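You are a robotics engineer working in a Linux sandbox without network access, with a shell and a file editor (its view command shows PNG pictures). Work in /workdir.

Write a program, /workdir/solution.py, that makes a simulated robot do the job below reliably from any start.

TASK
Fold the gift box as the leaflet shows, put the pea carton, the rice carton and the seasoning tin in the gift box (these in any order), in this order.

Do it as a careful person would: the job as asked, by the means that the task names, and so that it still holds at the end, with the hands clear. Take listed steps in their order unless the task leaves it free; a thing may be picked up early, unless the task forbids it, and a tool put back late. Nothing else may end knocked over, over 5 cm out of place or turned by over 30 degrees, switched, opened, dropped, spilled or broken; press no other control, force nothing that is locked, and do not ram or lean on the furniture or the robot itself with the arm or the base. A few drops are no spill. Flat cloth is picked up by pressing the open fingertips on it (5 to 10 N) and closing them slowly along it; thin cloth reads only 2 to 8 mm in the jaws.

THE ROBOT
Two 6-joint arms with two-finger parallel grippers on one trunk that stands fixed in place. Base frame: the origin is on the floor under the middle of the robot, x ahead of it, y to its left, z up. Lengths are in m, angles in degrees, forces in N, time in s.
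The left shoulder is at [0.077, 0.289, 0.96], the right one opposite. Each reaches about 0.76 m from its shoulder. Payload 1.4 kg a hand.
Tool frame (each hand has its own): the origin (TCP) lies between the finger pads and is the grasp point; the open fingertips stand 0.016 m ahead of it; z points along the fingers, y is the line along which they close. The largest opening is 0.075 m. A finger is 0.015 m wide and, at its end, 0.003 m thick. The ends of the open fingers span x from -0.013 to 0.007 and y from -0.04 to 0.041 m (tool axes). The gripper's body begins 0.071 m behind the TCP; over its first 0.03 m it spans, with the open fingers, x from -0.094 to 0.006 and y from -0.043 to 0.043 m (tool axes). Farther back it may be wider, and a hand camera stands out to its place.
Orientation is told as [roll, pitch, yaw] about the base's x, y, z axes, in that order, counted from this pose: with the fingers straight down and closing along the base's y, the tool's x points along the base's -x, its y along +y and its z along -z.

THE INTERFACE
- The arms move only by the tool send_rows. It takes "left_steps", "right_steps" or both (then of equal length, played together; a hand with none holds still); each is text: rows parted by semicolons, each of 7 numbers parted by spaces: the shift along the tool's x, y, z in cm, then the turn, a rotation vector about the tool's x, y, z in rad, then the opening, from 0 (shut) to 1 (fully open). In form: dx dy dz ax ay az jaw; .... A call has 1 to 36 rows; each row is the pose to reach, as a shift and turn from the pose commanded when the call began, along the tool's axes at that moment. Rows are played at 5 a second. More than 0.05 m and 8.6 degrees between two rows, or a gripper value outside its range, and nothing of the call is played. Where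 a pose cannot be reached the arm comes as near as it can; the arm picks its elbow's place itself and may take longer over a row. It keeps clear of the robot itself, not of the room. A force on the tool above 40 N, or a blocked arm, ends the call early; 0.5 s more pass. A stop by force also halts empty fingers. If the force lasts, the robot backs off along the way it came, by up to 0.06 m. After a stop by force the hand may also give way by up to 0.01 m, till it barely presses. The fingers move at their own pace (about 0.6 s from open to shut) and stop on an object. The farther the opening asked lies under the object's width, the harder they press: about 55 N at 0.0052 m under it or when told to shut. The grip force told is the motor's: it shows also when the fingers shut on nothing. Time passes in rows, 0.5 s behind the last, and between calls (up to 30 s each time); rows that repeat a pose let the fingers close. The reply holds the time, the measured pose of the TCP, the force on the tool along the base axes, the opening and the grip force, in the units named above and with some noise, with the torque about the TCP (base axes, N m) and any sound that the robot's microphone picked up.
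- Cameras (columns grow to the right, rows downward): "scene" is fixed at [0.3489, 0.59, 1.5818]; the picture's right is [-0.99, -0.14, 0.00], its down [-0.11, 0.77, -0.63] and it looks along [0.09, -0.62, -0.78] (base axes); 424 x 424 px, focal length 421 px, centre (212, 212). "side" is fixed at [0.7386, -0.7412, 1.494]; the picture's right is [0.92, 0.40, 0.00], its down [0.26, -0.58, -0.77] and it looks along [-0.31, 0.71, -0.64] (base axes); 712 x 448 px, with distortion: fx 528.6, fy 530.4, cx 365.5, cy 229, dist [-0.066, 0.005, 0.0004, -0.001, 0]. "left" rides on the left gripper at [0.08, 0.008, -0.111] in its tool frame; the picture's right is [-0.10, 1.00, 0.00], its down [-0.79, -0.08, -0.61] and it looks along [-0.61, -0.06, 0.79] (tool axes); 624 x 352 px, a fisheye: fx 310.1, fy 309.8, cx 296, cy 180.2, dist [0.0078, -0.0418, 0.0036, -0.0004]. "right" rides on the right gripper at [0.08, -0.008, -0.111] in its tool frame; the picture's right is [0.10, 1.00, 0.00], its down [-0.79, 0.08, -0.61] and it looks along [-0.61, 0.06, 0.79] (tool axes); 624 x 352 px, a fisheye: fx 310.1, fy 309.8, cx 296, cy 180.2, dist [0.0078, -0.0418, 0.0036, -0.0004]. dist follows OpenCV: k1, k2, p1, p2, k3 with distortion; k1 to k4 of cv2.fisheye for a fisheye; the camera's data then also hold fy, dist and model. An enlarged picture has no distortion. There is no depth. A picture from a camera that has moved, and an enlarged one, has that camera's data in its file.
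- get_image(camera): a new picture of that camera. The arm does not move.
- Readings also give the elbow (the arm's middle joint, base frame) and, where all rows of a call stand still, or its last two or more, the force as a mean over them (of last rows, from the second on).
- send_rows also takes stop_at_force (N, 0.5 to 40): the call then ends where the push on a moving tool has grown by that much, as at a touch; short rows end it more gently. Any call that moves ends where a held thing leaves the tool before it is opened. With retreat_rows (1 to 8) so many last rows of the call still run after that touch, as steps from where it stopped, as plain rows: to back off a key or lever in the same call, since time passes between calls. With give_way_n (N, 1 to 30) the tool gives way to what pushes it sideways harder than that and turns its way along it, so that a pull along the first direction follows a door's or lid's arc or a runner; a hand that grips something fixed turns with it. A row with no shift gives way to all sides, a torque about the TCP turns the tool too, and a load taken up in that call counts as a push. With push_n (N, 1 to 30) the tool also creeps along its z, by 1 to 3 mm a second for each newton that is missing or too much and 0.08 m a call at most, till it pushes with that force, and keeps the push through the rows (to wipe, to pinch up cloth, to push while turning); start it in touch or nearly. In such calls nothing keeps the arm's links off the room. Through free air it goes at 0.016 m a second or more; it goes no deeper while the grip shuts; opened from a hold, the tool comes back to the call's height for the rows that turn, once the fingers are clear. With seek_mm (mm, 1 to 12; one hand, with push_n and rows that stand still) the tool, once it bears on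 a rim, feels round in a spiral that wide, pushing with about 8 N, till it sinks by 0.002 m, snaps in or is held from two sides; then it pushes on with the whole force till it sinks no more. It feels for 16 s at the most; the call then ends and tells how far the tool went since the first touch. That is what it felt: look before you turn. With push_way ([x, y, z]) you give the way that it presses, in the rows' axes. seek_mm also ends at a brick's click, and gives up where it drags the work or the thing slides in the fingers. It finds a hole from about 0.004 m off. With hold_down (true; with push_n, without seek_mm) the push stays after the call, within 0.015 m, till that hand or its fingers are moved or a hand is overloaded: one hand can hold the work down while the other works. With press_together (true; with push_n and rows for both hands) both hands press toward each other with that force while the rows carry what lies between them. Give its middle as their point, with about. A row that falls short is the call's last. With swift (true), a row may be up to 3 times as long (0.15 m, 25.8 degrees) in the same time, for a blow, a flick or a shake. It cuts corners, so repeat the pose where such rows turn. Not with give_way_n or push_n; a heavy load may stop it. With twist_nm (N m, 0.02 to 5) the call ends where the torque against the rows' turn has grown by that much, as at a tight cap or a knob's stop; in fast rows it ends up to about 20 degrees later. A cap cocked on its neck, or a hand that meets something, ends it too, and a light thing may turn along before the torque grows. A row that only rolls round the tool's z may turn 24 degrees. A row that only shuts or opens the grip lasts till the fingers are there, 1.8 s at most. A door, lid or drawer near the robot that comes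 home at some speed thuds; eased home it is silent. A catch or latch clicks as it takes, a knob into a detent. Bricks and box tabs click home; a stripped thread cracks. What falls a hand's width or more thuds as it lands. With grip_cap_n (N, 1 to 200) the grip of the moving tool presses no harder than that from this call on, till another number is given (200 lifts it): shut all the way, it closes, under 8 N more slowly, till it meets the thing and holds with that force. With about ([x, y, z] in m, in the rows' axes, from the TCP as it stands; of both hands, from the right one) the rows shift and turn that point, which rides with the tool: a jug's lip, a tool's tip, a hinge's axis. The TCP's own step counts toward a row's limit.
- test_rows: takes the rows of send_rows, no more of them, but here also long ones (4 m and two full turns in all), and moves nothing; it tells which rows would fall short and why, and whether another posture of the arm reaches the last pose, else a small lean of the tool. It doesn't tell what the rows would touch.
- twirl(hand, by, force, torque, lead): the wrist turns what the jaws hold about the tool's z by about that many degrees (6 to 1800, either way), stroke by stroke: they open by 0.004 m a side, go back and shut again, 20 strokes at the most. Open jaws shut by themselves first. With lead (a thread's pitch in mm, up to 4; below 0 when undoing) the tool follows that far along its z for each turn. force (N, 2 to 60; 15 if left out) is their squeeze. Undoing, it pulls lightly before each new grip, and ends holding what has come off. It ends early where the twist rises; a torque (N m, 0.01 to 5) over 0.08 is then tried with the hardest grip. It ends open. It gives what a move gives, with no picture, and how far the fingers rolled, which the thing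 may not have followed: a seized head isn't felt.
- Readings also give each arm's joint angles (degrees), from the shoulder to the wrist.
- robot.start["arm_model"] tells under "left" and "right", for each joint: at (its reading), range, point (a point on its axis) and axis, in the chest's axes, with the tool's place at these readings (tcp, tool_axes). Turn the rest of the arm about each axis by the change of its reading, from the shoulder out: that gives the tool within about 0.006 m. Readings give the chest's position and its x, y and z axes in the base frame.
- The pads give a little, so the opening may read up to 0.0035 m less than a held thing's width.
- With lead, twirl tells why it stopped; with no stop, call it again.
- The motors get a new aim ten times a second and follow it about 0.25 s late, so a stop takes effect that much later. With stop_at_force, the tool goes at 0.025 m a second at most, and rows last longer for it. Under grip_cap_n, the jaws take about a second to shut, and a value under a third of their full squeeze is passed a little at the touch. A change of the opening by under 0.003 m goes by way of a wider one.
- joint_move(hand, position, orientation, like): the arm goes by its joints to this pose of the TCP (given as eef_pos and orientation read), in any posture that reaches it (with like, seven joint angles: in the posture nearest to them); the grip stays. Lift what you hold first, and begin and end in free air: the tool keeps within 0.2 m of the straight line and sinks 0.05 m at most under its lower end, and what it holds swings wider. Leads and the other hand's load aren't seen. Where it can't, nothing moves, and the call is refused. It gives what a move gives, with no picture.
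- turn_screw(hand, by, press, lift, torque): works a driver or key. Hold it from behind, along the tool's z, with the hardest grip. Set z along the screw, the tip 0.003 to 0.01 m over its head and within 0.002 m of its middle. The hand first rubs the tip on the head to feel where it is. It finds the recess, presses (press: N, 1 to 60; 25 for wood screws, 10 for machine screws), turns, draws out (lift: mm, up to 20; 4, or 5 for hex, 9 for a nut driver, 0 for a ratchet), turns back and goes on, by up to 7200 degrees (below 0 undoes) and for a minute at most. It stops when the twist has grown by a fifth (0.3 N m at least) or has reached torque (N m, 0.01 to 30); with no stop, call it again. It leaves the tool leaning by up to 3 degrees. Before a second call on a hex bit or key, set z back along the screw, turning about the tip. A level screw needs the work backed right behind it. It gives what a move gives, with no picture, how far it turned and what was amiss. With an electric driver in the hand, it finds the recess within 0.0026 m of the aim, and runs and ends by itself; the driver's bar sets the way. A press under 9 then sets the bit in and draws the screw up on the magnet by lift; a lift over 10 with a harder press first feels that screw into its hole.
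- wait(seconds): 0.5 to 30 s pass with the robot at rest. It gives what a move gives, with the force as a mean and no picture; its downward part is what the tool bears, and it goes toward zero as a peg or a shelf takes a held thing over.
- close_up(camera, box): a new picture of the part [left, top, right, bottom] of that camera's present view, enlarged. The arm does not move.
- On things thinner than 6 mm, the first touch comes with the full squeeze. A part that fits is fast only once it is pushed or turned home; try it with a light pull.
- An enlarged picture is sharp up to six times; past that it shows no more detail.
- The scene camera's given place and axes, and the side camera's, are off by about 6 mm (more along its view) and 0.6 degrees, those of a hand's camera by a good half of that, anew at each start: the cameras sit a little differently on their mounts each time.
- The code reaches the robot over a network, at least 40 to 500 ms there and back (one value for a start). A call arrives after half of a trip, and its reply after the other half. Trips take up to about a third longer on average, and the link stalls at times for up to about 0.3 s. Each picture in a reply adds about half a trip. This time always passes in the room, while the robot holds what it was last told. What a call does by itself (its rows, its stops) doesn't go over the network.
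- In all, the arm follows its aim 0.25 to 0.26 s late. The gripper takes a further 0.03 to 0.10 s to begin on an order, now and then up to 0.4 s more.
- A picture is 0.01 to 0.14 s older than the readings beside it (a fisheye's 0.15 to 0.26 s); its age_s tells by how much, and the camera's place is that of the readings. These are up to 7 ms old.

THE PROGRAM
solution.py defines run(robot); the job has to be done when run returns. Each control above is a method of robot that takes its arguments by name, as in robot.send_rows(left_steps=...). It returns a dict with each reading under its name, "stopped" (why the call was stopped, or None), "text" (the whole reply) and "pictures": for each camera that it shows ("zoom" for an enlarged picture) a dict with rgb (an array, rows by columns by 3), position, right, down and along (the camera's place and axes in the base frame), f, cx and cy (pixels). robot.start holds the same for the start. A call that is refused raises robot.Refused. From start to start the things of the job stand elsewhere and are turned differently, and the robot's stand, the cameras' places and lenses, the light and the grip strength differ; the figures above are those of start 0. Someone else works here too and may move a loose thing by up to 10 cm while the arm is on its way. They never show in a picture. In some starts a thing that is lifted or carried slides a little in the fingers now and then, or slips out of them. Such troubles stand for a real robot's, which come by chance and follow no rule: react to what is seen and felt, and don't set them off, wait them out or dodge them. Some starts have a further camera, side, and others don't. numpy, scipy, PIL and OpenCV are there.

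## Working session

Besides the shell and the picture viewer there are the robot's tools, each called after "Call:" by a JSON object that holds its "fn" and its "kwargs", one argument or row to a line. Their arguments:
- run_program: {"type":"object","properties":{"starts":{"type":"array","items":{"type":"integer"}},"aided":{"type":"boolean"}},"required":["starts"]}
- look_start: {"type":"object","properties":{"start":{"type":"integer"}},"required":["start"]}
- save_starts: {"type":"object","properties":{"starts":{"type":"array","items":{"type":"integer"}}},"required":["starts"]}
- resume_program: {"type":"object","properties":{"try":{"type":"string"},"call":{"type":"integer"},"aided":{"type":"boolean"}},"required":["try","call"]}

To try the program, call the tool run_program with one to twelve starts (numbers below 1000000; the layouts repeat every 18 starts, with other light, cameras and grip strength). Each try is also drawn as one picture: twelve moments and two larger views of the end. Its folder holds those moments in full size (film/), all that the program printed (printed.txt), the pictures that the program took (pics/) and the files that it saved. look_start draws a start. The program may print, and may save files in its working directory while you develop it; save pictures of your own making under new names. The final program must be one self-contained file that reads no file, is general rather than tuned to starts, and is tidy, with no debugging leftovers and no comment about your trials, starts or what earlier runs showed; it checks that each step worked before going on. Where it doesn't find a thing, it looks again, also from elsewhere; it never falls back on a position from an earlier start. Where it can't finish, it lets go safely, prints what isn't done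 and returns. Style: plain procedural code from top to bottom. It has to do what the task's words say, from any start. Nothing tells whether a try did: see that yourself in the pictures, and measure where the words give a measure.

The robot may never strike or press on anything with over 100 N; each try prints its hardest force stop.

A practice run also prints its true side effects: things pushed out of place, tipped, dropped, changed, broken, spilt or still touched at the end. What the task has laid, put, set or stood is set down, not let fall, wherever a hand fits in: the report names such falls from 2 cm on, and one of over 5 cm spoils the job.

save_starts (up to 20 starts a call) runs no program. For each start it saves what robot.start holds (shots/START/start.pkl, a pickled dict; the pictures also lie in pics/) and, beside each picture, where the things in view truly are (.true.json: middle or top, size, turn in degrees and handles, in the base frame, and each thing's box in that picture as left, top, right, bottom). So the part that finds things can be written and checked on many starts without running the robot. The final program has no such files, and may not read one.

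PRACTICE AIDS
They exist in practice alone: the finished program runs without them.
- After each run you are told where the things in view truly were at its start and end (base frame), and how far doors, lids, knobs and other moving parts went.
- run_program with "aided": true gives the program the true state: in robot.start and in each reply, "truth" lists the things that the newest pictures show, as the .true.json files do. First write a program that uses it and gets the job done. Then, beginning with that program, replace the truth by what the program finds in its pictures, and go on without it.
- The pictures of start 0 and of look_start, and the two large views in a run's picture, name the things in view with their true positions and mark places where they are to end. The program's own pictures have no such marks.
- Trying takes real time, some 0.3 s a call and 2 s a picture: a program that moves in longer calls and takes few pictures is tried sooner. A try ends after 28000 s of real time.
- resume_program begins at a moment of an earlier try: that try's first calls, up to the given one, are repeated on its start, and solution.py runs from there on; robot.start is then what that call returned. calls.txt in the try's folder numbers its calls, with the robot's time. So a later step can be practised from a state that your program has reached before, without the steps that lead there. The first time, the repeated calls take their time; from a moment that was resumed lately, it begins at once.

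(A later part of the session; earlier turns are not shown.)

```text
truly, at the end (base frame, m): gift box middle [0.345, 0.079, 0.741], turned 144.0 degrees; pea carton middle [0.405, 0.038, 0.765], turned -124.0 degrees; gift box inside top [0.343, 0.076, 0.743], turned 144.0 degrees; rice carton middle [0.297, 0.118, 0.765], turned -129.0 degrees; seasoning tin middle [0.348, 0.078, 0.765], turned -179.0 degrees; maple board middle [0.554, -0.254, 0.745], turned 117.0 degrees; gift box right front ear middle [0.278, 0.174, 0.766], turned to 89.6 degrees (shut 90.0, open 0.0); gift box right wall top middle [0.256, 0.144, 0.795], turned to 87.7 degrees (shut 90.0, open 0.0); gift box right outer wall middle [0.254, 0.146, 0.768], turned to 89.5 degrees (shut 90.0, open 0.0); gift box right inner wall middle [0.259, 0.142, 0.769], turned to 91.5 degrees (shut 90.0, open 0.0); gift box left back ear middle [0.411, -0.017, 0.768], turned to 89.6 degrees (shut 90.0, open 0.0); gift box front wall middle [0.386, 0.134, 0.768], turned to 91.4 degrees (shut 90.0, open 0.0); gift box left wall top middle [0.434, 0.014, 0.795], turned to 89.5 degrees (shut 90.0, open 0.0); gift box back wall middle [0.304, 0.022, 0.768], turned to 88.4 degrees (shut 90.0, open 0.0); gift box right back ear middle [0.233, 0.112, 0.768], turned to 89.6 degrees (shut 90.0, open 0.0); gift box left outer wall middle [0.437, 0.012, 0.768], turned to 89.5 degrees (shut 90.0, open 0.0)
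truly, parts that move: gift box front wall turns from 90 (shut) to 0 (open) degrees: 0 at the start, 0 to 136.4 on the way, 91.4 at the end; gift box right front ear turns from 90 (shut) to 0 (open) degrees: 0 at the start, -2.5 to 153.6 on the way, 89.6 at the end; gift box right outer wall turns from 90 (shut) to 0 (open) degrees: 0 at the start, -0.4 to 90.6 on the way, 89.5 at the end; gift box left front ear turns from 90 (shut) to 0 (open) degrees: 0 at the start, -2.5 to 161.4 on the way, 89.6 at the end; gift box right wall top turns from 90 (shut) to 0 (open) degrees: 0 at the start, 0 to 99.3 on the way, 87.7 at the end; gift box left outer wall turns from 90 (shut) to 0 (open) degrees: 0 at the start, 0 to 91 on the way, 89.5 at the end; gift box back wall turns from 90 (shut) to 0 (open) degrees: 0 at the start, -0.1 to 159 on the way, 88.4 at the end; gift box right inner wall turns from 90 (shut) to 0 (open) degrees: 0 at the start, 0 to 109.3 on the way, 91.5 at the end

start 123: the program ran to its end; ended at 785 s after 451 calls; force stops 0; side effects: none; picture: runs/077_start123/film.png
truly, at the start (base frame, m): gift box middle [0.433, 0.377, 0.741], turned -113.0 degrees; pea carton middle [0.482, -0.122, 0.772], turned -132.0 degrees; gift box inside top [0.436, 0.375, 0.743], turned -113.0 degrees; rice carton middle [0.42, -0.066, 0.772], turned -132.0 degrees; seasoning tin middle [0.528, -0.008, 0.772], turned 138.0 degrees; gift box right front ear middle [0.29, 0.285, 0.741], turned to 0.0 degrees (shut 90.0, open 0.0); gift box right outer wall middle [0.377, 0.248, 0.741], turned to 0.0 degrees (shut 90.0, open 0.0); gift box front wall middle [0.345, 0.415, 0.741], turned to 0.0 degrees (shut 90.0, open 0.0);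 gift box right wall top middle [0.365, 0.221, 0.741], turned to 0.0 degrees (shut 90.0, open 0.0); gift box right inner wall middle [0.354, 0.194, 0.741], turned to 0.0 degrees (shut 90.0, open 0.0); gift box right back ear middle [0.463, 0.21, 0.741], turned to 0.0 degrees (shut 90.0, open 0.0); gift box back wall middle [0.52, 0.339, 0.741], turned to 0.0 degrees (shut 90.0, open 0.0); gift box left front ear middle [0.402, 0.543, 0.741], turned to 0.0 degrees (shut 90.0, open 0.0); gift box left outer wall middle [0.488, 0.505, 0.741], turned to 0.0 degrees (shut 90.0, open 0.0); gift box left wall top middle [0.5, 0.533, 0.741], turned to 0.0 degrees (shut 90.0, open 0.0); gift box left back ear middle [0.575, 0.468, 0.741], turned to 0.0 degrees (shut 90.0, open 0.0)
truly, at the end (base frame, m): gift box middle [0.342, 0.162, 0.741], turned 147.0 degrees; pea carton middle [0.411, 0.126, 0.765], turned -117.0 degrees; gift box inside top [0.34, 0.159, 0.743], turned 147.0 degrees; rice carton middle [0.294, 0.196, 0.765], turned -124.0 degrees; seasoning tin middle [0.348, 0.151, 0.765], turned 161.0 degrees; gift box right front ear middle [0.269, 0.253, 0.766], turned to 89.6 degrees (shut 90.0, open 0.0); gift box right wall top middle [0.249, 0.221, 0.795], turned to 88.2 degrees (shut 90.0, open 0.0); gift box front wall middle [0.378, 0.22, 0.768], turned to 91.3 degrees (shut 90.0, open 0.0); gift box right outer wall middle [0.246, 0.223, 0.768], turned to 89.5 degrees (shut 90.0, open 0.0); gift box right inner wall middle [0.252, 0.219, 0.769], turned to 91.0 degrees (shut 90.0, open 0.0); gift box right back ear middle [0.228, 0.189, 0.768], turned to 89.6 degrees (shut 90.0, open 0.0); maple board middle [0.483, -0.059, 0.745], turned 138.0 degrees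; gift box left front ear middle [0.455, 0.134, 0.766], turned to 89.6 degrees (shut 90.0, open 0.0); gift box back wall middle [0.304, 0.103, 0.768], turned to 88.6 degrees (shut 90.0, open 0.0); gift box left wall top middle [0.435, 0.103, 0.795], turned to 89.8 degrees (shut 90.0, open 0.0); gift box left inner wall middle [0.431, 0.105, 0.768], turned to 89.4 degrees (shut 90.0, open 0.0)
truly, parts that move: gift box right front ear turns from 90 (shut) to 0 (open) degrees: 0 at the start, -3 to 150.2 on the way, 89.6 at the end; gift box right outer wall turns from 90 (shut) to 0 (open) degrees: 0 at the start, -1.9 to 90.5 on the way, 89.5 at the end; gift box front wall turns from 90 (shut) to 0 (open) degrees: 0 at the start, 0 to 136.9 on the way, 91.3 at the end; gift box right wall top turns from 90 (shut) to 0 (open) degrees: 0 at the start, -0.1 to 99.7 on the way, 88.2 at the end; gift box right inner wall turns from 90 (shut) to 0 (open) degrees: 0 at the start, -0.1 to 110.7 on the way, 91 at the end; gift box right back ear turns from 90 (shut) to 0 (open) degrees: 0 at the start, -68.1 to 149.2 on the way, 89.6 at the end; gift box back wall turns from 90 (shut) to 0 (open) degrees: 0 at the start, 0 to 159.5 on the way, 88.6 at the end; gift box left front ear turns from 90 (shut) to 0 (open) degrees: 0 at the start, -3 to 150.1 on the way, 89.6 at the end

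start 124: the program ran to its end; ended at 841 s after 599 calls; force stops 0; side effects: none; picture: runs/077_start124/film.png
truly, at the start (base frame, m): gift box middle [0.3, 0.203, 0.741], turned -109.0 degrees; pea carton middle [0.536, -0.197, 0.772], turned -79.0 degrees; gift box inside top [0.304, 0.201, 0.743], turned -109.0 degrees; rice carton middle [0.453, -0.212, 0.772], turned -79.0 degrees; seasoning tin middle [0.474, -0.091, 0.772], turned -169.0 degrees; gift box back wall middle [0.391, 0.171, 0.741], turned to 0.0 degrees (shut 90.0, open 0.0); gift box right outer wall middle [0.254, 0.071, 0.741], turned to 0.0 degrees (shut 90.0, open 0.0); gift box right back ear middle [0.343, 0.039, 0.741], turned to 0.0 degrees (shut 90.0, open 0.0); gift box right wall top middle [0.244, 0.042, 0.741], turned to 0.0 degrees (shut 90.0, open 0.0); gift box front wall middle [0.21, 0.234, 0.741], turned to 0.0 degrees (shut 90.0, open 0.0); gift box right front ear middle [0.165, 0.101, 0.741], turned to 0.0 degrees (shut 90.0, open 0.0); gift box right inner wall middle [0.234, 0.015, 0.741], turned to 0.0 degrees (shut 90.0, open 0.0); gift box left outer wall middle [0.347, 0.335, 0.741], turned to 0.0 degrees (shut 90.0, open 0.0); gift box left back ear middle [0.436, 0.304, 0.741], turned to 0.0 degrees (shut 90.0, open 0.0); gift box left wall top middle [0.357, 0.363, 0.741], turned to 0.0 degrees (shut 90.0, open 0.0); gift box left front ear middle [0.258, 0.367, 0.741], turned to 0.0 degrees (shut 90.0, open 0.0)
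truly, at the end (base frame, m): gift box middle [0.35, 0.111, 0.741], turned 147.0 degrees; pea carton middle [0.407, 0.072, 0.765], turned 59.0 degrees; gift box inside top [0.348, 0.108, 0.743], turned 147.0 degrees; rice carton middle [0.291, 0.154, 0.765], turned -129.0 degrees; seasoning tin middle [0.349, 0.104, 0.765], turned -155.0 degrees; gift box right front ear middle [0.278, 0.203, 0.767], turned to 89.6 degrees (shut 90.0, open 0.0); maple board middle [0.486, -0.157, 0.745], turned -169.0 degrees; gift box right wall top middle [0.257, 0.171, 0.795], turned to 87.7 degrees (shut 90.0, open 0.0); gift box front wall middle [0.387, 0.17, 0.768], turned to 89.9 degrees (shut 90.0, open 0.0); gift box right outer wall middle [0.255, 0.172, 0.768], turned to 89.5 degrees (shut 90.0, open 0.0); gift box right inner wall middle [0.261, 0.169, 0.769], turned to 91.5 degrees (shut 90.0, open 0.0); gift box right back ear middle [0.236, 0.138, 0.768], turned to 89.6 degrees (shut 90.0, open 0.0); leaflet middle [0.651, 0.262, 0.873], turned -95.0 degrees; gift box left back ear middle [0.422, 0.019, 0.768], turned to 89.6 degrees (shut 90.0, open 0.0); gift box back wall middle [0.312, 0.052, 0.768], turned to 87.7 degrees (shut 90.0, open 0.0); gift box left wall top middle [0.443, 0.052, 0.795], turned to 87.5 degrees (shut 90.0, open 0.0)
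truly, parts that move: gift box back wall turns from 90 (shut) to 0 (open) degrees: 0 at the start, -0.1 to 152.1 on the way, 87.7 at the end; gift box right outer wall turns from 90 (shut) to 0 (open) degrees: 0 at the start, 0 to 90.6 on the way, 89.5 at the end; gift box right back ear turns from 90 (shut) to 0 (open) degrees: 0 at the start, -42.2 to 148.3 on the way, 89.6 at the end; gift box right wall top turns from 90 (shut) to 0 (open) degrees: 0 at the start, -0.1 to 99.5 on the way, 87.7 at the end; gift box front wall turns from 90 (shut) to 0 (open) degrees: 0 at the start, 0 to 139.7 on the way, 89.9 at the end; gift box right front ear turns from 90 (shut) to 0 (open) degrees: 0 at the start, -7 to 151.9 on the way, 89.6 at the end; gift box right inner wall turns from 90 (shut) to 0 (open) degrees: 0 at the start, 0 to 109.6 on the way, 91.5 at the end; gift box left outer wall turns from 90 (shut) to 0 (open) degrees: 0 at the start, 0 to 90.6 on the way, 89.5 at the end

start 125: the program ran to its end; ended at 744 s after 467 calls; force stops 0; side effects: none; picture: runs/077_start125/film.png
truly, at the start (base frame, m): gift box middle [0.411, 0.215, 0.741], turned -118.0 degrees; pea carton middle [0.328, -0.114, 0.772], turned 72.0 degrees; gift box inside top [0.414, 0.213, 0.743], turned -118.0 degrees; rice carton middle [0.408, -0.14, 0.772], turned 72.0 degrees; seasoning tin middle [0.332, -0.237, 0.772], turned -18.0 degrees; gift box right front ear middle [0.262, 0.134, 0.741], turned to 0.0 degrees (shut 90.0, open 0.0); gift box right outer wall middle [0.346, 0.091, 0.741], turned to 0.0 degrees (shut 90.0, open 0.0); gift box right wall top middle [0.332, 0.064, 0.741], turned to 0.0 degrees (shut 90.0, open 0.0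); gift box right inner wall middle [0.318, 0.038, 0.741], turned to 0.0 degrees (shut 90.0, open 0.0); gift box front wall middle [0.326, 0.259, 0.741], turned to 0.0 degrees (shut 90.0, open 0.0); gift box right back ear middle [0.429, 0.046, 0.741], turned to 0.0 degrees (shut 90.0, open 0.0); maple board middle [0.353, -0.172, 0.745], turned -18.0 degrees; gift box back wall middle [0.496, 0.17, 0.741], turned to 0.0 degrees (shut 90.0, open 0.0); gift box left front ear middle [0.393, 0.383, 0.741], turned to 0.0 degrees (shut 90.0, open 0.0); gift box left outer wall middle [0.476, 0.339, 0.741], turned to 0.0 degrees (shut 90.0, open 0.0); gift box left wall top middle [0.49, 0.365, 0.741], turned to 0.0 degrees (shut 90.0, open 0.0)
truly, at the end (base frame, m): gift box middle [0.346, 0.1, 0.741], turned 150.0 degrees; pea carton middle [0.403, 0.067, 0.765], turned 63.0 degrees; gift box inside top [0.344, 0.097, 0.743], turned 150.0 degrees; rice carton middle [0.29, 0.139, 0.765], turned 59.0 degrees; seasoning tin middle [0.341, 0.094, 0.765], turned 42.0 degrees; maple board middle [0.353, -0.172, 0.745], turned -18.0 degrees; gift box right front ear middle [0.269, 0.188, 0.767], turned to 89.6 degrees (shut 90.0, open 0.0); gift box right wall top middle [0.25, 0.154, 0.795], turned to 88.7 degrees (shut 90.0, open 0.0); gift box front wall middle [0.38, 0.16, 0.768], turned to 89.3 degrees (shut 90.0, open 0.0); gift box right outer wall middle [0.247, 0.156, 0.768], turned to 89.5 degrees (shut 90.0, open 0.0); gift box right inner wall middle [0.253, 0.153, 0.769], turned to 90.5 degrees (shut 90.0, open 0.0); gift box right back ear middle [0.231, 0.121, 0.767], turned to 89.6 degrees (shut 90.0, open 0.0); gift box left back ear middle [0.422, 0.012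, 0.767], turned to 89.6 degrees (shut 90.0, open 0.0); gift box back wall middle [0.311, 0.04, 0.768], turned to 89.4 degrees (shut 90.0, open 0.0); gift box left wall top middle [0.441, 0.046, 0.795], turned to 88.9 degrees (shut 90.0, open 0.0); gift box left outer wall middle [0.444, 0.044, 0.768], turned to 89.5 degrees (shut 90.0, open 0.0)
truly, parts that move: gift box right front ear turns from 90 (shut) to 0 (open) degrees: 0 at the start, -3.9 to 142.8 on the way, 89.6 at the end; gift box right outer wall turns from 90 (shut) to 0 (open) degrees: 0 at the start, 0 to 90.6 on the way, 89.5 at the end; gift box right wall top turns from 90 (shut) to 0 (open) degrees: 0 at the start, -0.2 to 99.1 on the way, 88.7 at the end; gift box right inner wall turns from 90 (shut) to 0 (open) degrees: 0 at the start, -0.1 to 111.3 on the way, 90.5 at the end; gift box front wall turns from 90 (shut) to 0 (open) degrees: 0 at the start, 0 to 137.5 on the way, 89.3 at the end; gift box right back ear turns from 90 (shut) to 0 (open) degrees: 0 at the start, -61.1 to 141.8 on the way, 89.6 at the end; gift box back wall turns from 90 (shut) to 0 (open) degrees: 0 at the start, 0 to 157.3 on the way, 89.4 at the end; gift box left front ear turns from 90 (shut) to 0 (open) degrees: 0 at the start, -3.9 to 145 on the way, 89.6 at the end

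start 126: the program ran to its end; ended at 703 s after 476 calls; force stops 0; side effects: none; picture: runs/077_start126/film.png
truly, at the start (base frame, m): gift box middle [0.394, 0.171, 0.741], turned 131.0 degrees; pea carton middle [0.487, -0.29, 0.772], turned -124.0 degrees; gift box inside top [0.391, 0.169, 0.743], turned 131.0 degrees; rice carton middle [0.418, -0.243, 0.772], turned -124.0 degrees; seasoning tin middle [0.518, -0.17, 0.772], turned 146.0 degrees; gift box back wall middle [0.322, 0.109, 0.741], turned to 0.0 degrees (shut 90.0, open 0.0); gift box right back ear middle [0.231, 0.215, 0.741], turned to 0.0 degrees (shut 90.0, open 0.0); maple board middle [0.479, -0.226, 0.745], turned 146.0 degrees; gift box left back ear middle [0.416, 0.003, 0.741], turned to 0.0 degrees (shut 90.0, open 0.0); gift box right outer wall middle [0.302, 0.277, 0.741], turned to 0.0 degrees (shut 90.0, open 0.0); gift box left outer wall middle [0.486, 0.066, 0.741], turned to 0.0 degrees (shut 90.0, open 0.0); gift box right wall top middle [0.283, 0.299, 0.741], turned to 0.0 degrees (shut 90.0, open 0.0); gift box front wall middle [0.466, 0.234, 0.741], turned to 0.0 degrees (shut 90.0, open 0.0); gift box left wall top middle [0.506, 0.044, 0.741], turned to 0.0 degrees (shut 90.0, open 0.0); gift box right inner wall middle [0.263, 0.322, 0.741], turned to 0.0 degrees (shut 90.0, open 0.0); gift box right front ear middle [0.373, 0.339, 0.741], turned to 0.0 degrees (shut 90.0, open 0.0)
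truly, at the end (base frame, m): gift box middle [0.35, 0.07, 0.741], turned 146.0 degrees; pea carton middle [0.411, 0.022, 0.765], turned -125.0 degrees; gift box inside top [0.347, 0.067, 0.743], turned 146.0 degrees; rice carton middle [0.301, 0.115, 0.765], turned -132.0 degrees; seasoning tin middle [0.353, 0.061, 0.765], turned 162.0 degrees; maple board middle [0.479, -0.226, 0.745], turned 146.0 degrees; gift box left back ear middle [0.418, -0.025, 0.769], turned to 89.6 degrees (shut 90.0, open 0.0); gift box right wall top middle [0.259, 0.133, 0.795], turned to 88.1 degrees (shut 90.0, open 0.0); gift box right outer wall middle [0.256, 0.135, 0.768], turned to 89.5 degrees (shut 90.0, open 0.0); gift box right inner wall middle [0.262, 0.131, 0.769], turned to 91.1 degrees (shut 90.0, open 0.0); gift box front wall middle [0.388, 0.127, 0.768], turned to 91.3 degrees (shut 90.0, open 0.0); gift box back wall middle [0.31, 0.012, 0.768], turned to 86.3 degrees (shut 90.0, open 0.0); gift box left wall top middle [0.441, 0.008, 0.795], turned to 88.6 degrees (shut 90.0, open 0.0); gift box left outer wall middle [0.443, 0.006, 0.768], turned to 89.5 degrees (shut 90.0, open 0.0); gift box left inner wall middle [0.437, 0.01, 0.769], turned to 90.7 degrees (shut 90.0, open 0.0); gift box right back ear middle [0.236, 0.1, 0.769], turned to 89.6 degrees (shut 90.0, open 0.0)
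truly, parts that move: gift box back wall turns from 90 (shut) to 0 (open) degrees: 0 at the start, 0 to 151.2 on the way, 86.3 at the end; gift box right back ear turns from 90 (shut) to 0 (open) degrees: 0 at the start, -41.5 to 149.2 on the way, 89.6 at the end; gift box left back ear turns from 90 (shut) to 0 (open) degrees: 0 at the start, -48.1 to 157.5 on the way, 89.6 at the end; gift box right outer wall turns from 90 (shut) to 0 (open) degrees: 0 at the start, 0 to 90.5 on the way, 89.5 at the end; gift box left outer wall turns from 90 (shut) to 0 (open) degrees: 0 at the start, 0 to 90.7 on the way, 89.5 at the end; gift box right wall top turns from 90 (shut) to 0 (open) degrees: 0 at the start, -0.2 to 99.4 on the way, 88.1 at the end; gift box front wall turns from 90 (shut) to 0 (open) degrees: 0 at the start, 0 to 140.3 on the way, 91.3 at the end; gift box left wall top turns from 90 (shut) to 0 (open) degrees: 0 at the start, 0 to 88.7 on the way, 88.6 at the end
```

```bash
cd /workdir && md5sum solution.py final_077.py && ls runs | tail -30 && ls runs/077_start120 runs/077_start120/pics | head -100
```

```text
ba293ae91fdfbcd81203a9e037985293  solution.py
ba293ae91fdfbcd81203a9e037985293  final_077.py
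073_start83
074_start100
074_start101
074_start102
074_start103
074_start104
074_start105
074_start106
074_start107
074_start108
074_start99
075_start91
075_start92
075_start93
075_start94
075_start95
075_start96
075_start97
075_start98
076_start107
077_start117
077_start118
077_start119
077_start120
077_start121
077_start122
077_start123
077_start124
077_start125
077_start126
runs/077_start120:
calls.txt
film
film.png
pics
printed.txt
solution.py

runs/077_start120/pics:
000_left.json
000_left.png
000_right.json
000_right.png
000_scene.json
000_scene.png
000_side.json
000_side.png
002_left.json
002_left.png
003_scene.json
003_scene.png
004_side.json
004_side.png
007_left.json
007_left.png
010_left.json
010_left.png
013_right.json
013_right.png
018_left.json
018_left.png
035_left.json
035_left.png
038_left.json
038_left.png
039_scene.json
039_scene.png
040_side.json
040_side.png
043_left.json
043_left.png
047_left.json
047_left.png
060_left.json
060_left.png
064_left.json
064_left.png
067_left.json
067_left.png
080_left.json
080_left.png
098_left.json
098_left.png
102_left.json
102_left.png
115_left.json
115_left.png
132_left.json
132_left.png
136_left.json
136_left.png
152_right.json
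152_right.png
155_right.json
155_right.png
156_scene.json
156_scene.png
157_side.json
157_side.png
160_right.json
160_right.png
162_right.json
162_right.png
163_scene.json
163_scene.png
164_side.json
164_side.png
167_right.json
167_right.png
178_left.json
178_left.png
196_left.json
196_left.png
208_left.json
208_left.png
220_left.json
220_left.png
232_left.json
232_left.png
244_left.json
244_left.png
256_left.json
256_left.png
277_right.json
277_right.png
279_right.json
279_right.png
281_scene.json
281_scene.png
282_side.json
```

```bash
cd /workdir && cat src/e_ends.py
```

```text
# ---------------------------------------------------------------- moving the box by a wall

def swap_ends():
    """Count the box's sides and ends from the other end."""
    S.box = S.box @ turn('z', 180)
    S.angles = {(name[0], *(-side for side in name[1:])): angle for name, angle in S.angles.items()}


def free_walls():
    """How unsure the long walls' angles are; a closed end holds them upright."""
    return {('wall', s): 3 for s in SIDES if max(S.angles['end', e] for e in SIDES) < 75}


def take_wall(hand, s, along, R, height=28):
    point = vec(s * (HALF_WIDTH + height / np.tan(np.radians(S.angles['wall', s]))), along, height)
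    travel(hand, pose(hand, point, R, TIP + UP * 70))
    move(hand, pose(hand, point, R, TIP + UP * 35), jaw=50)
    arrive(hand, pose(hand, point, R), step=12)
    width = grip(hand)
    dbg('take', hand)
    if not 1 < width < 6:
        raise Trouble('the %s hand missed the wall' % hand)


def let_go(hand, width=30):
    relax(hand)
    spread(hand, width)
    move(hand, S.aim[hand] @ shift(z=-70))


def carry(goal):
    """Slide the box to a pose by one long wall, turning it where its flaps have room."""
    hand = 'left'
    release()

    def path(twist):
        stops = [S.box, goal]
        if abs(twist) > 60:
            stops[1:1] = [level_frame(*S.turning_spot, heading(S.box) + share * twist) for share in (0.25, 0.5, 0.75)]
        return [between(start, end, share) for start, end in zip(stops, stops[1:])
                for share in np.linspace(0, 1, int(abs(wrap(heading(end) - heading(start))) / 7) + 2)[1:]]

    def space(s, R, twist):
        return room(hand, *[box @ frame(R, (s * HALF_WIDTH, 0, 45)) for box in [S.box, *path(twist)[::-4]]])

    twist = wrap(heading(goal) - heading(S.box))
    s, R, twist = max([(s, axes(closing), way) for s in SIDES if S.angles['wall', s] > 60 for closing in (0, 180)
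                       for way in (twist, twist - 360 * np.sign(twist)) if abs(way) < 200], key=lambda way: space(*way))
    dbg('carry s %d twist %.0f room %.0f' % (s, twist, space(s, R, twist)))
    spread(hand)
    sight(hand, vec(0, 0, 120), R, free_walls())
    take_wall(hand, s, 0, R)
    held = inv(S.box) @ S.aim[hand]
    move(hand, *[box @ held for box in path(twist)], step=18)
    arrive(hand, S.aim[hand])
    S.box = goal
    dbg('carried', hand)
    let_go(hand)


def overhangs():
    """Whether pressing on the near wall would tip the box over the table's edge."""
    return S.box[0, 3] - HALF_WIDTH < S.table_edge + 12


def hold():
    """At the bench the right hand takes the near wall and keeps the box down, for the left to work on its far end."""
    for tries_left in reversed(range(3)):
        if S.holding:
            return
        if apart(S.box, S.bench) > 40 or overhangs():
            carry(S.bench)
        travel('left', pose('left', vec(0, 200, 150), axes(90)))
        spread('right')
        sight('right', vec(-30, -200, 135), axes(180), free_walls())
        if apart(S.box, S.bench) > 70 or (overhangs() and tries_left):
            park('right')
            continue
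        lean = -4 if free_walls() else -1       # a wall leaning inward would bar the end's top strip
        take_wall('right', -1, -55, axes(180, lean, -30))
        press('right', TIP, 8)
        dbg('held', 'right')
        S.holding = True
    if not S.holding:
        raise Trouble('the box does not stay where it is put')


def park(hand):
    x, y, yaw = {'left': (330, 430, 0), 'right': (320, -300, 0)}[hand]
    travel(hand, frame(spin('z', yaw) @ DOWN, (x, y, S.table + 220)))


def release():
    if S.holding:
        S.holding = False
        let_go('right')
        park('right')


# ---------------------------------------------------------------- the ears and the ends

def look_at_ears():
    """Measure the far ears from beyond them, where they stand out against the table unless they are in."""
    ears = [('ear', s, 1) for s in SIDES]
    guesses = [{}] + [{ear: angle} for ear in ears for angle in (75, 0) if abs(angle - S.angles[ear]) > 30]
    loose = {**{ear: 6 for ear in ears if S.angles[ear] < 80}, **{('wall', s): 2 for s in SIDES}}
    spread('left')
    sight('left', vec(0, 165, 120), axes(0), loose, guesses)


def fold_ear(s):
    """Take an ear between the jaws, swing it in as far as it goes and hold it there till the crease has set."""
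    hand, lever, height = 'left', 42, 31
    angle = S.angles['ear', s, 1]
    first, hinge = max(angle, 5), vec(s * HALF_WIDTH, EAR_HINGE, height)
    R = lambda a: axes(90 - 90 * s + s * min(a, 163))
    swung = lambda a, force=None: pose(hand, hinge + lever * vec(-s * sin(a), cos(a), 0), R(a), force=force)
    lean = s * height / np.tan(np.radians(S.angles['wall', s]))
    spot = hinge + vec(lean - s * lever * sin(angle), lever * cos(angle), 0)
    travel(hand, pose(hand, spot + UP * 60, R(first)))
    move(hand, pose(hand, spot + UP * 35, R(first)), jaw=50)
    arrive(hand, pose(hand, spot, R(first)), step=12)
    move(hand, swung(first), jaw=0, step=5, rest=3, grip_cap_n=200)
    dbg('ear', hand)
    if opening(hand) > 1:
        move(hand, *map(swung, np.linspace(first, 178, int((178 - first) / 6.5) + 2)))
        wait(6)
        dbg('ear over', hand, 'right')
    if opening(hand) > 1:
        move(hand, *map(swung, np.linspace(170, 90, 13)))
        move(hand, swung(90, vec(-5 * s, 0, -2)), step=6, rest=2)       # the ear draws its wall upright again
        dbg('drawn', hand)
        relax(hand)
        S.angles['ear', s, 1] = 90
    else:
        S.angles['ear', s, 1] = min(angle + 40, 75)
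    spread(hand, 25)
    rise(hand, 70)


def fold_ears():
    hold()
    for _ in range(7):
        look_at_ears()
        out = [s for s in SIDES if S.angles['ear', s, 1] < 80]
        if not out:
            return
        fold_ear(out[0])
    raise Trouble('an ear does not stay in')


def at_flap(side, y, z, lean, width=0, force=(0, 0)):
    """The left hand's command with one fingertip (-1 the inner, 1 the outer) here, pushing inward and down."""
    return pose('left', vec(0, y, z), axes(90, -lean, -max(0, lean - 25)), finger(side, width), -vec(0, *force))


def push_upright(side, width, stages):
    """Swing the outer end wall up against the ears; where it stops tells where the end of the box is.

    A stage is the fingertip's angle and radius about the hinge, the hand's lean and its push."""
    move('left', *[at_flap(side, HALF_LENGTH + r * cos(a), r * sin(a), lean, width, (push, 0))
                   for a, r, lean, push in stages], step=10, rest=1)
    dbg('upright', 'left')
    offset = apply(in_box('left'), finger(side, width))[1] - (HALF_LENGTH + (4.5 if side < 0 else 1.5))
    if abs(offset) > 25:
        raise Trouble('the end flap does not come upright')
    S.box = S.box @ shift(y=offset)


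def sweep(*stages):
    """Lead the inner fingertip through stages of y, z, lean, opening, inward push and downward push.

    A call also ends where the flap loses touch with one finger; the sweep then goes on from there."""
    for _ in range(5):
        stopped = move('left', *[at_flap(-1, y, z, lean, width, force) for y, z, lean, width, *force in stages],
                       jaw=[stage[3] for stage in stages], step=6, grip_cap_n=200)
        dbg('swept', 'left')
        if not stopped:
            return
        if 'force' in stopped:
            break
        tip = apply(in_box('left'), finger(-1, opening('left')))[1:]
        stages = stages[np.argmin([np.linalg.norm(tip - stage[:2]) for stage in stages]):]
    raise Trouble('the end flap resists')


def lift_flap():
    """Tip the box up to get the shut fingers under the flap, raise it, open the jaws and bend it over."""
    hand = 'left'
    reach = np.interp(S.angles['top', 1] + S.angles['inner', 1], [25, 60], [90, 46])
    spread(hand, 0)
    travel(hand, at_flap(-1, 255, 60, 42))
    arrive(hand, at_flap(-1, 250, 24, 42), step=15)
    down, held = measured('right'), S.aim['right']
    move('right', down, shift(z=24) @ about(rotmat(11 * S.box[:3, 0]), apply(down, TIP)) @ down, step=12, rest=1)
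    dbg('lifted', hand, 'right')
    stopped = move(hand, at_flap(-1, HALF_LENGTH + reach - 3, 24, 42), step=12)
    dbg('under', hand, 'right')
    move('right', down, held, step=8)
    dbg('lowered', hand, 'right')
    if stopped:
        raise Trouble('the fingers do not get under the end flap')
    arc = ((28, 86, 42, 1), (40, 82, 42, 1.5), (55, 72, 36, 2.5), (70, 54, 22, 4), (84, 42, 10, 7))
    push_upright(-1, 0, [(a, min(r, reach), lean, push) for a, r, lean, push in arc])
    sweep((118, 52, 10, 0, 4, 0), (118, 58, 14, 15, 3, 0), (118, 66, 18, 30, 2, 0), (117, 76, 21, 45, 2, 0),
          (115, 86, 24, 60, 2, 0), (111, 93, 25, 60, 2, 0))
    sweep((98, 93, 25, 60, 3, 1), (86, 85, 26, 60, 3, 2), (77, 74, 28, 60, 2.5, 3), (72, 62, 30, 60, 1.5, 4))


def catch_flap():
    """Take a flap that has been rolled but has sprung open between the jaws."""
    hand, width = 'left', 60
    spread(hand, width)
    start = at_flap(1, 178, 24, 42, width)
    travel(hand, start @ shift(z=-60))
    move(hand, start, step=12)
    push_upright(1, width, ((40, 44, 42, 1), (55, 43, 42, 2), (70, 42, 38, 4), (86, 40, 32, 7)))
    sweep((64, 66, 30, width, 4, 2))


def squeeze_end():
    """Close the jaws on the double wall low down, till its tabs stand over their slots."""
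    hand = 'left'
    sweep((71, 57, 30, 52, 2, 4), (73, 45, 22, 44, 3, 4), (79, 34, 12, 36, 4, 3), (84, 25, 4, 31, 3, 2))
    for height in (12, 8, 8, 12, 5):
        sweep((87, height + 4, 0, 32, 1, 2), (91, height, 0, 26, 0, 2))
        width = grip(hand)
        dbg('squeezed', hand)
        S.curled = width > 7
        if not 7 < width < 27:
            break
        S.box = S.box @ shift(y=apply(in_box(hand), TIP)[1] - (HALF_LENGTH + 1.5 - width / 2))
        if width < 11:
            return
    raise Trouble('the jaws do not close on the double wall')


def stroke_end():
    """Slide the pads down the double wall, to take its tabs into their slots."""
    hand = 'left'
    for stroke in range(4):
        if stroke:
            height = np.clip(apply(in_box(hand), TIP)[2] + 16, 18, 32)
            relax(hand)
            spread(hand, 14)
            move(hand, pose(hand, vec(0, 109, height), axes(90)), step=8)
            grip(hand, 12)
        move(hand, at_flap(-1, 109.5, 9, 0, force=(0, 26)), jaw=0, step=4, rest=2, grip_cap_n=12)
        dbg('pushed', hand)
        if S.clicks:
            break
    relax(hand)
    spread(hand, 30)
    dbg('open', hand)
    rise(hand, 90)


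def seat_end():
    """Press the top of the double wall with both fingertips, over the tabs."""
    hand, R, at = 'left', axes(0), TIP - vec(3, 0, 0)
    travel(hand, pose(hand, vec(0, 108, 90), R, at))
    arrive(hand, pose(hand, vec(0, 108, 70), R, at), jaw=70)
    move(hand, *[pose(hand, vec(0, 108, 56), R, at, -UP * force) for force in (4, 10, 16, 20)], step=4, rest=1)
    dbg('top', hand)
    relax(hand)
    rise(hand, 60)


def look_at_end():
    """Measure the far end. Tells whether its outer wall stands."""
    folds = [(kind, 1) for kind in ('end', 'top', 'inner')]
    shapes = [(90, 87, 93)] * S.squeezed + [(0, 0, 0), (0, 60, 5), (45, 15, 5), (51, 52, 2), (50, 45, 55)]
    spread('left')
    sight('left', vec(-30, 125, 130), axes(90), dict.fromkeys(folds, 5), [dict(zip(folds, shape)) for shape in shapes])
    return S.angles['end', 1] > 75


def straighten_wall():
    """Draw the far long wall upright: leaning outward, it lifts its ear into the way of the top strip."""
    hand = 'left'
    take_wall(hand, 1, 30, axes(0))
    move(hand, pose(hand, vec(HALF_WIDTH, 30, 28), axes(0, 3), force=vec(-3, 0, -4)), step=5, rest=4)
    dbg('straight', hand)
    let_go(hand)


def roll_end():
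    """Raise the end wall and bring its inner wall over the ears and down to the floor."""
    if S.curled and S.angles['end', 1] > 30:
        catch_flap()
    else:
        S.curled = True
        lift_flap()
    S.angles.update({('ear', s, 1): 90 for s in SIDES})
    squeeze_end()
    S.squeezed = True
    stroke_end()


def close_end():
    """Work at the far end till both its tabs have clicked home and it stands by itself."""
    pressed = False
    for tries_left in reversed(range(4)):
        hold()
        if not look_at_end() or pressed:
            roll_end()
            if not look_at_end():
                straighten_wall()
                continue
        release()       # a held wall would keep its ear up against the top strip
        seat_end()
        pressed = True
        if look_at_end() and S.clicks >= min(2, tries_left):
            S.angles.update({('end', 1): 90, ('top', 1): 87, ('inner', 1): 93, ('wall', 1): 89, ('wall', -1): 89})
            S.clicks, S.squeezed = 0, False
            return
    raise Trouble('the tabs of an end wall have not clicked home')
```

```bash
cd /workdir && cat src/d_walls.py
```

```text
# ---------------------------------------------------------------- the long walls

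def pinch_wall(s, gap):
    """Crease a flat wall: one finger pins the floor, the other comes down this far beyond its edge and draws it up."""
    hand, load, outward = 'left', 25, vec(s, 0, 0)
    reach = HALF_WIDTH + WALL * cos(S.angles['wall', s]) + gap - OPEN / 2
    spread(hand)
    land(hand, vec(s * reach, along_wall(), CARD / 2), wall_axes(s, -2.3), load, finger(s, 0.25 * OPEN))
    width = grip(hand, 16)
    dbg('pinch', hand)
    if width > 50:
        T, pin = in_box(hand), finger(s, width)
        move(hand, *[pose(hand, apply(T, pin), rotmat(np.cross(outward, UP) * lean) @ T[:3, :3], pin,
                          -3 * outward - load * UP) for lean in range(6, 43, 6)], rate=8.5)
        dbg('   tilt', hand)
    spread(hand)
    move(hand, measured(hand), shift(z=40) @ measured(hand) @ shift(z=-30), step=15)


def wall_axes(s, lean):
    """Jaws across a long wall, the hand leaning this far toward the middle of the box."""
    return axes(180, -s * lean)


def along_wall():
    """The place along the walls where the left arm works most freely."""
    return np.clip(max(325, S.table_edge + 45) - S.box[0, 3], -50, 70)


def look_at_wall(s, *guesses):
    """Measure the box from over a low wall, or from its middle, where a high one is not seen edge on."""
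    spot = vec(s * 60, along_wall(), 95) if guesses[0] < 45 else vec(0, along_wall(), 115)
    spread('left')
    sight('left', spot, wall_axes(s, 0), {('wall', s): 8, ('wall', -s): 2}, [{('wall', s): angle} for angle in guesses])
    return S.angles['wall', s]


def fold_wall(hand, s, peak):
    """Take a partly raised wall between the jaws, bend it far inward and hold it there till the crease has set."""
    angle, depth = S.angles['wall', s], 16
    first, radius = max(angle, 45), WALL - depth
    hinge = vec(s * HALF_WIDTH, along_wall(), CARD / 2)
    on_wall = lambda a, r: hinge + r * vec(s * cos(a), 0, sin(a))
    load = lambda a: np.interp(a, [45, 90, 138, 156], [0, 3, 8, 24])
    bent = lambda a: pose(hand, on_wall(a, radius), wall_axes(s, a - 90), force=-UP * load(a))
    edge, R, at = on_wall(angle, WALL), wall_axes(s, first - 90), TIP + vec(0, -s * 7, -depth)
    travel(hand, pose(hand, edge, R, at + UP * 60))
    arrive(hand, pose(hand, edge, R, at + UP * (depth + 10)), jaw=30)
    move(hand, pose(hand, edge, R, at), step=8)
    dbg('astride', hand)
    move(hand, bent(first), jaw=0, step=5, rest=3, grip_cap_n=200)
    dbg('gripped', hand)
    if not 1 < opening(hand) < 6:
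        raise Trouble('the left hand missed the wall')
    angles = np.linspace(first, peak, int((peak - first) / 5) + 2)
    move(hand, *map(bent, angles), rate=8.5)
    dbg('over', hand)
    wait(7)
    dbg('held', hand)
    move(hand, *map(bent, np.linspace(peak, sprung(peak), 12)), rate=8.5)
    spread(hand, 30)
    move(hand, measured(hand) @ shift(z=-50))
    S.angles['wall', s] = sprung(peak)
    for e in SIDES:
        S.angles['ear', s, e] = np.interp(peak, [140, 153], [0, -20])


def sprung(peak):
    """The angle to which a crease springs back after it was held at this one."""
    return 0.57 * peak


def lay_lengthwise():
    """Bring the box to point away from the robot, so that the hand can lean far across it."""
    for leeway in (19, 15, 15, 15, 17, 19):     # a box that lies about right is left alone
        goal = level_frame(*S.turning_spot, 180 * round(heading(S.box) / 180))
        if max(np.linalg.norm(goal[:2, 3] - S.box[:2, 3]) / 2, abs(wrap(heading(goal) - heading(S.box)))) < leeway:
            if abs(wrap(heading(S.box))) > 90:
                swap_ends()
            return
        if max(S.angles['wall', s] for s in SIDES) > 60:
            carry(goal)
        else:
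            drag('left', goal)
        spread('left')
        sight('left', vec(0, 0, 150), S.box[:3, :3].T @ spin('z', -60) @ DOWN)
    raise Trouble('the blank does not slide into place')


def raise_wall(s, peak):
    guesses = [S.angles['wall', s], 25, 55]
    for gap in (6, 7, 11, 4, 14, 9, 6):
        lay_lengthwise()
        angle = look_at_wall(s, *guesses)
        if angle > 70:
            return
        if angle < 14:
            pinch_wall(s, gap)
            guesses = [20, 5, 35]
        else:
            fold_wall('left', s, peak)
            guesses = [sprung(peak), 55, 25]
    raise Trouble('a long wall does not stay up')
```

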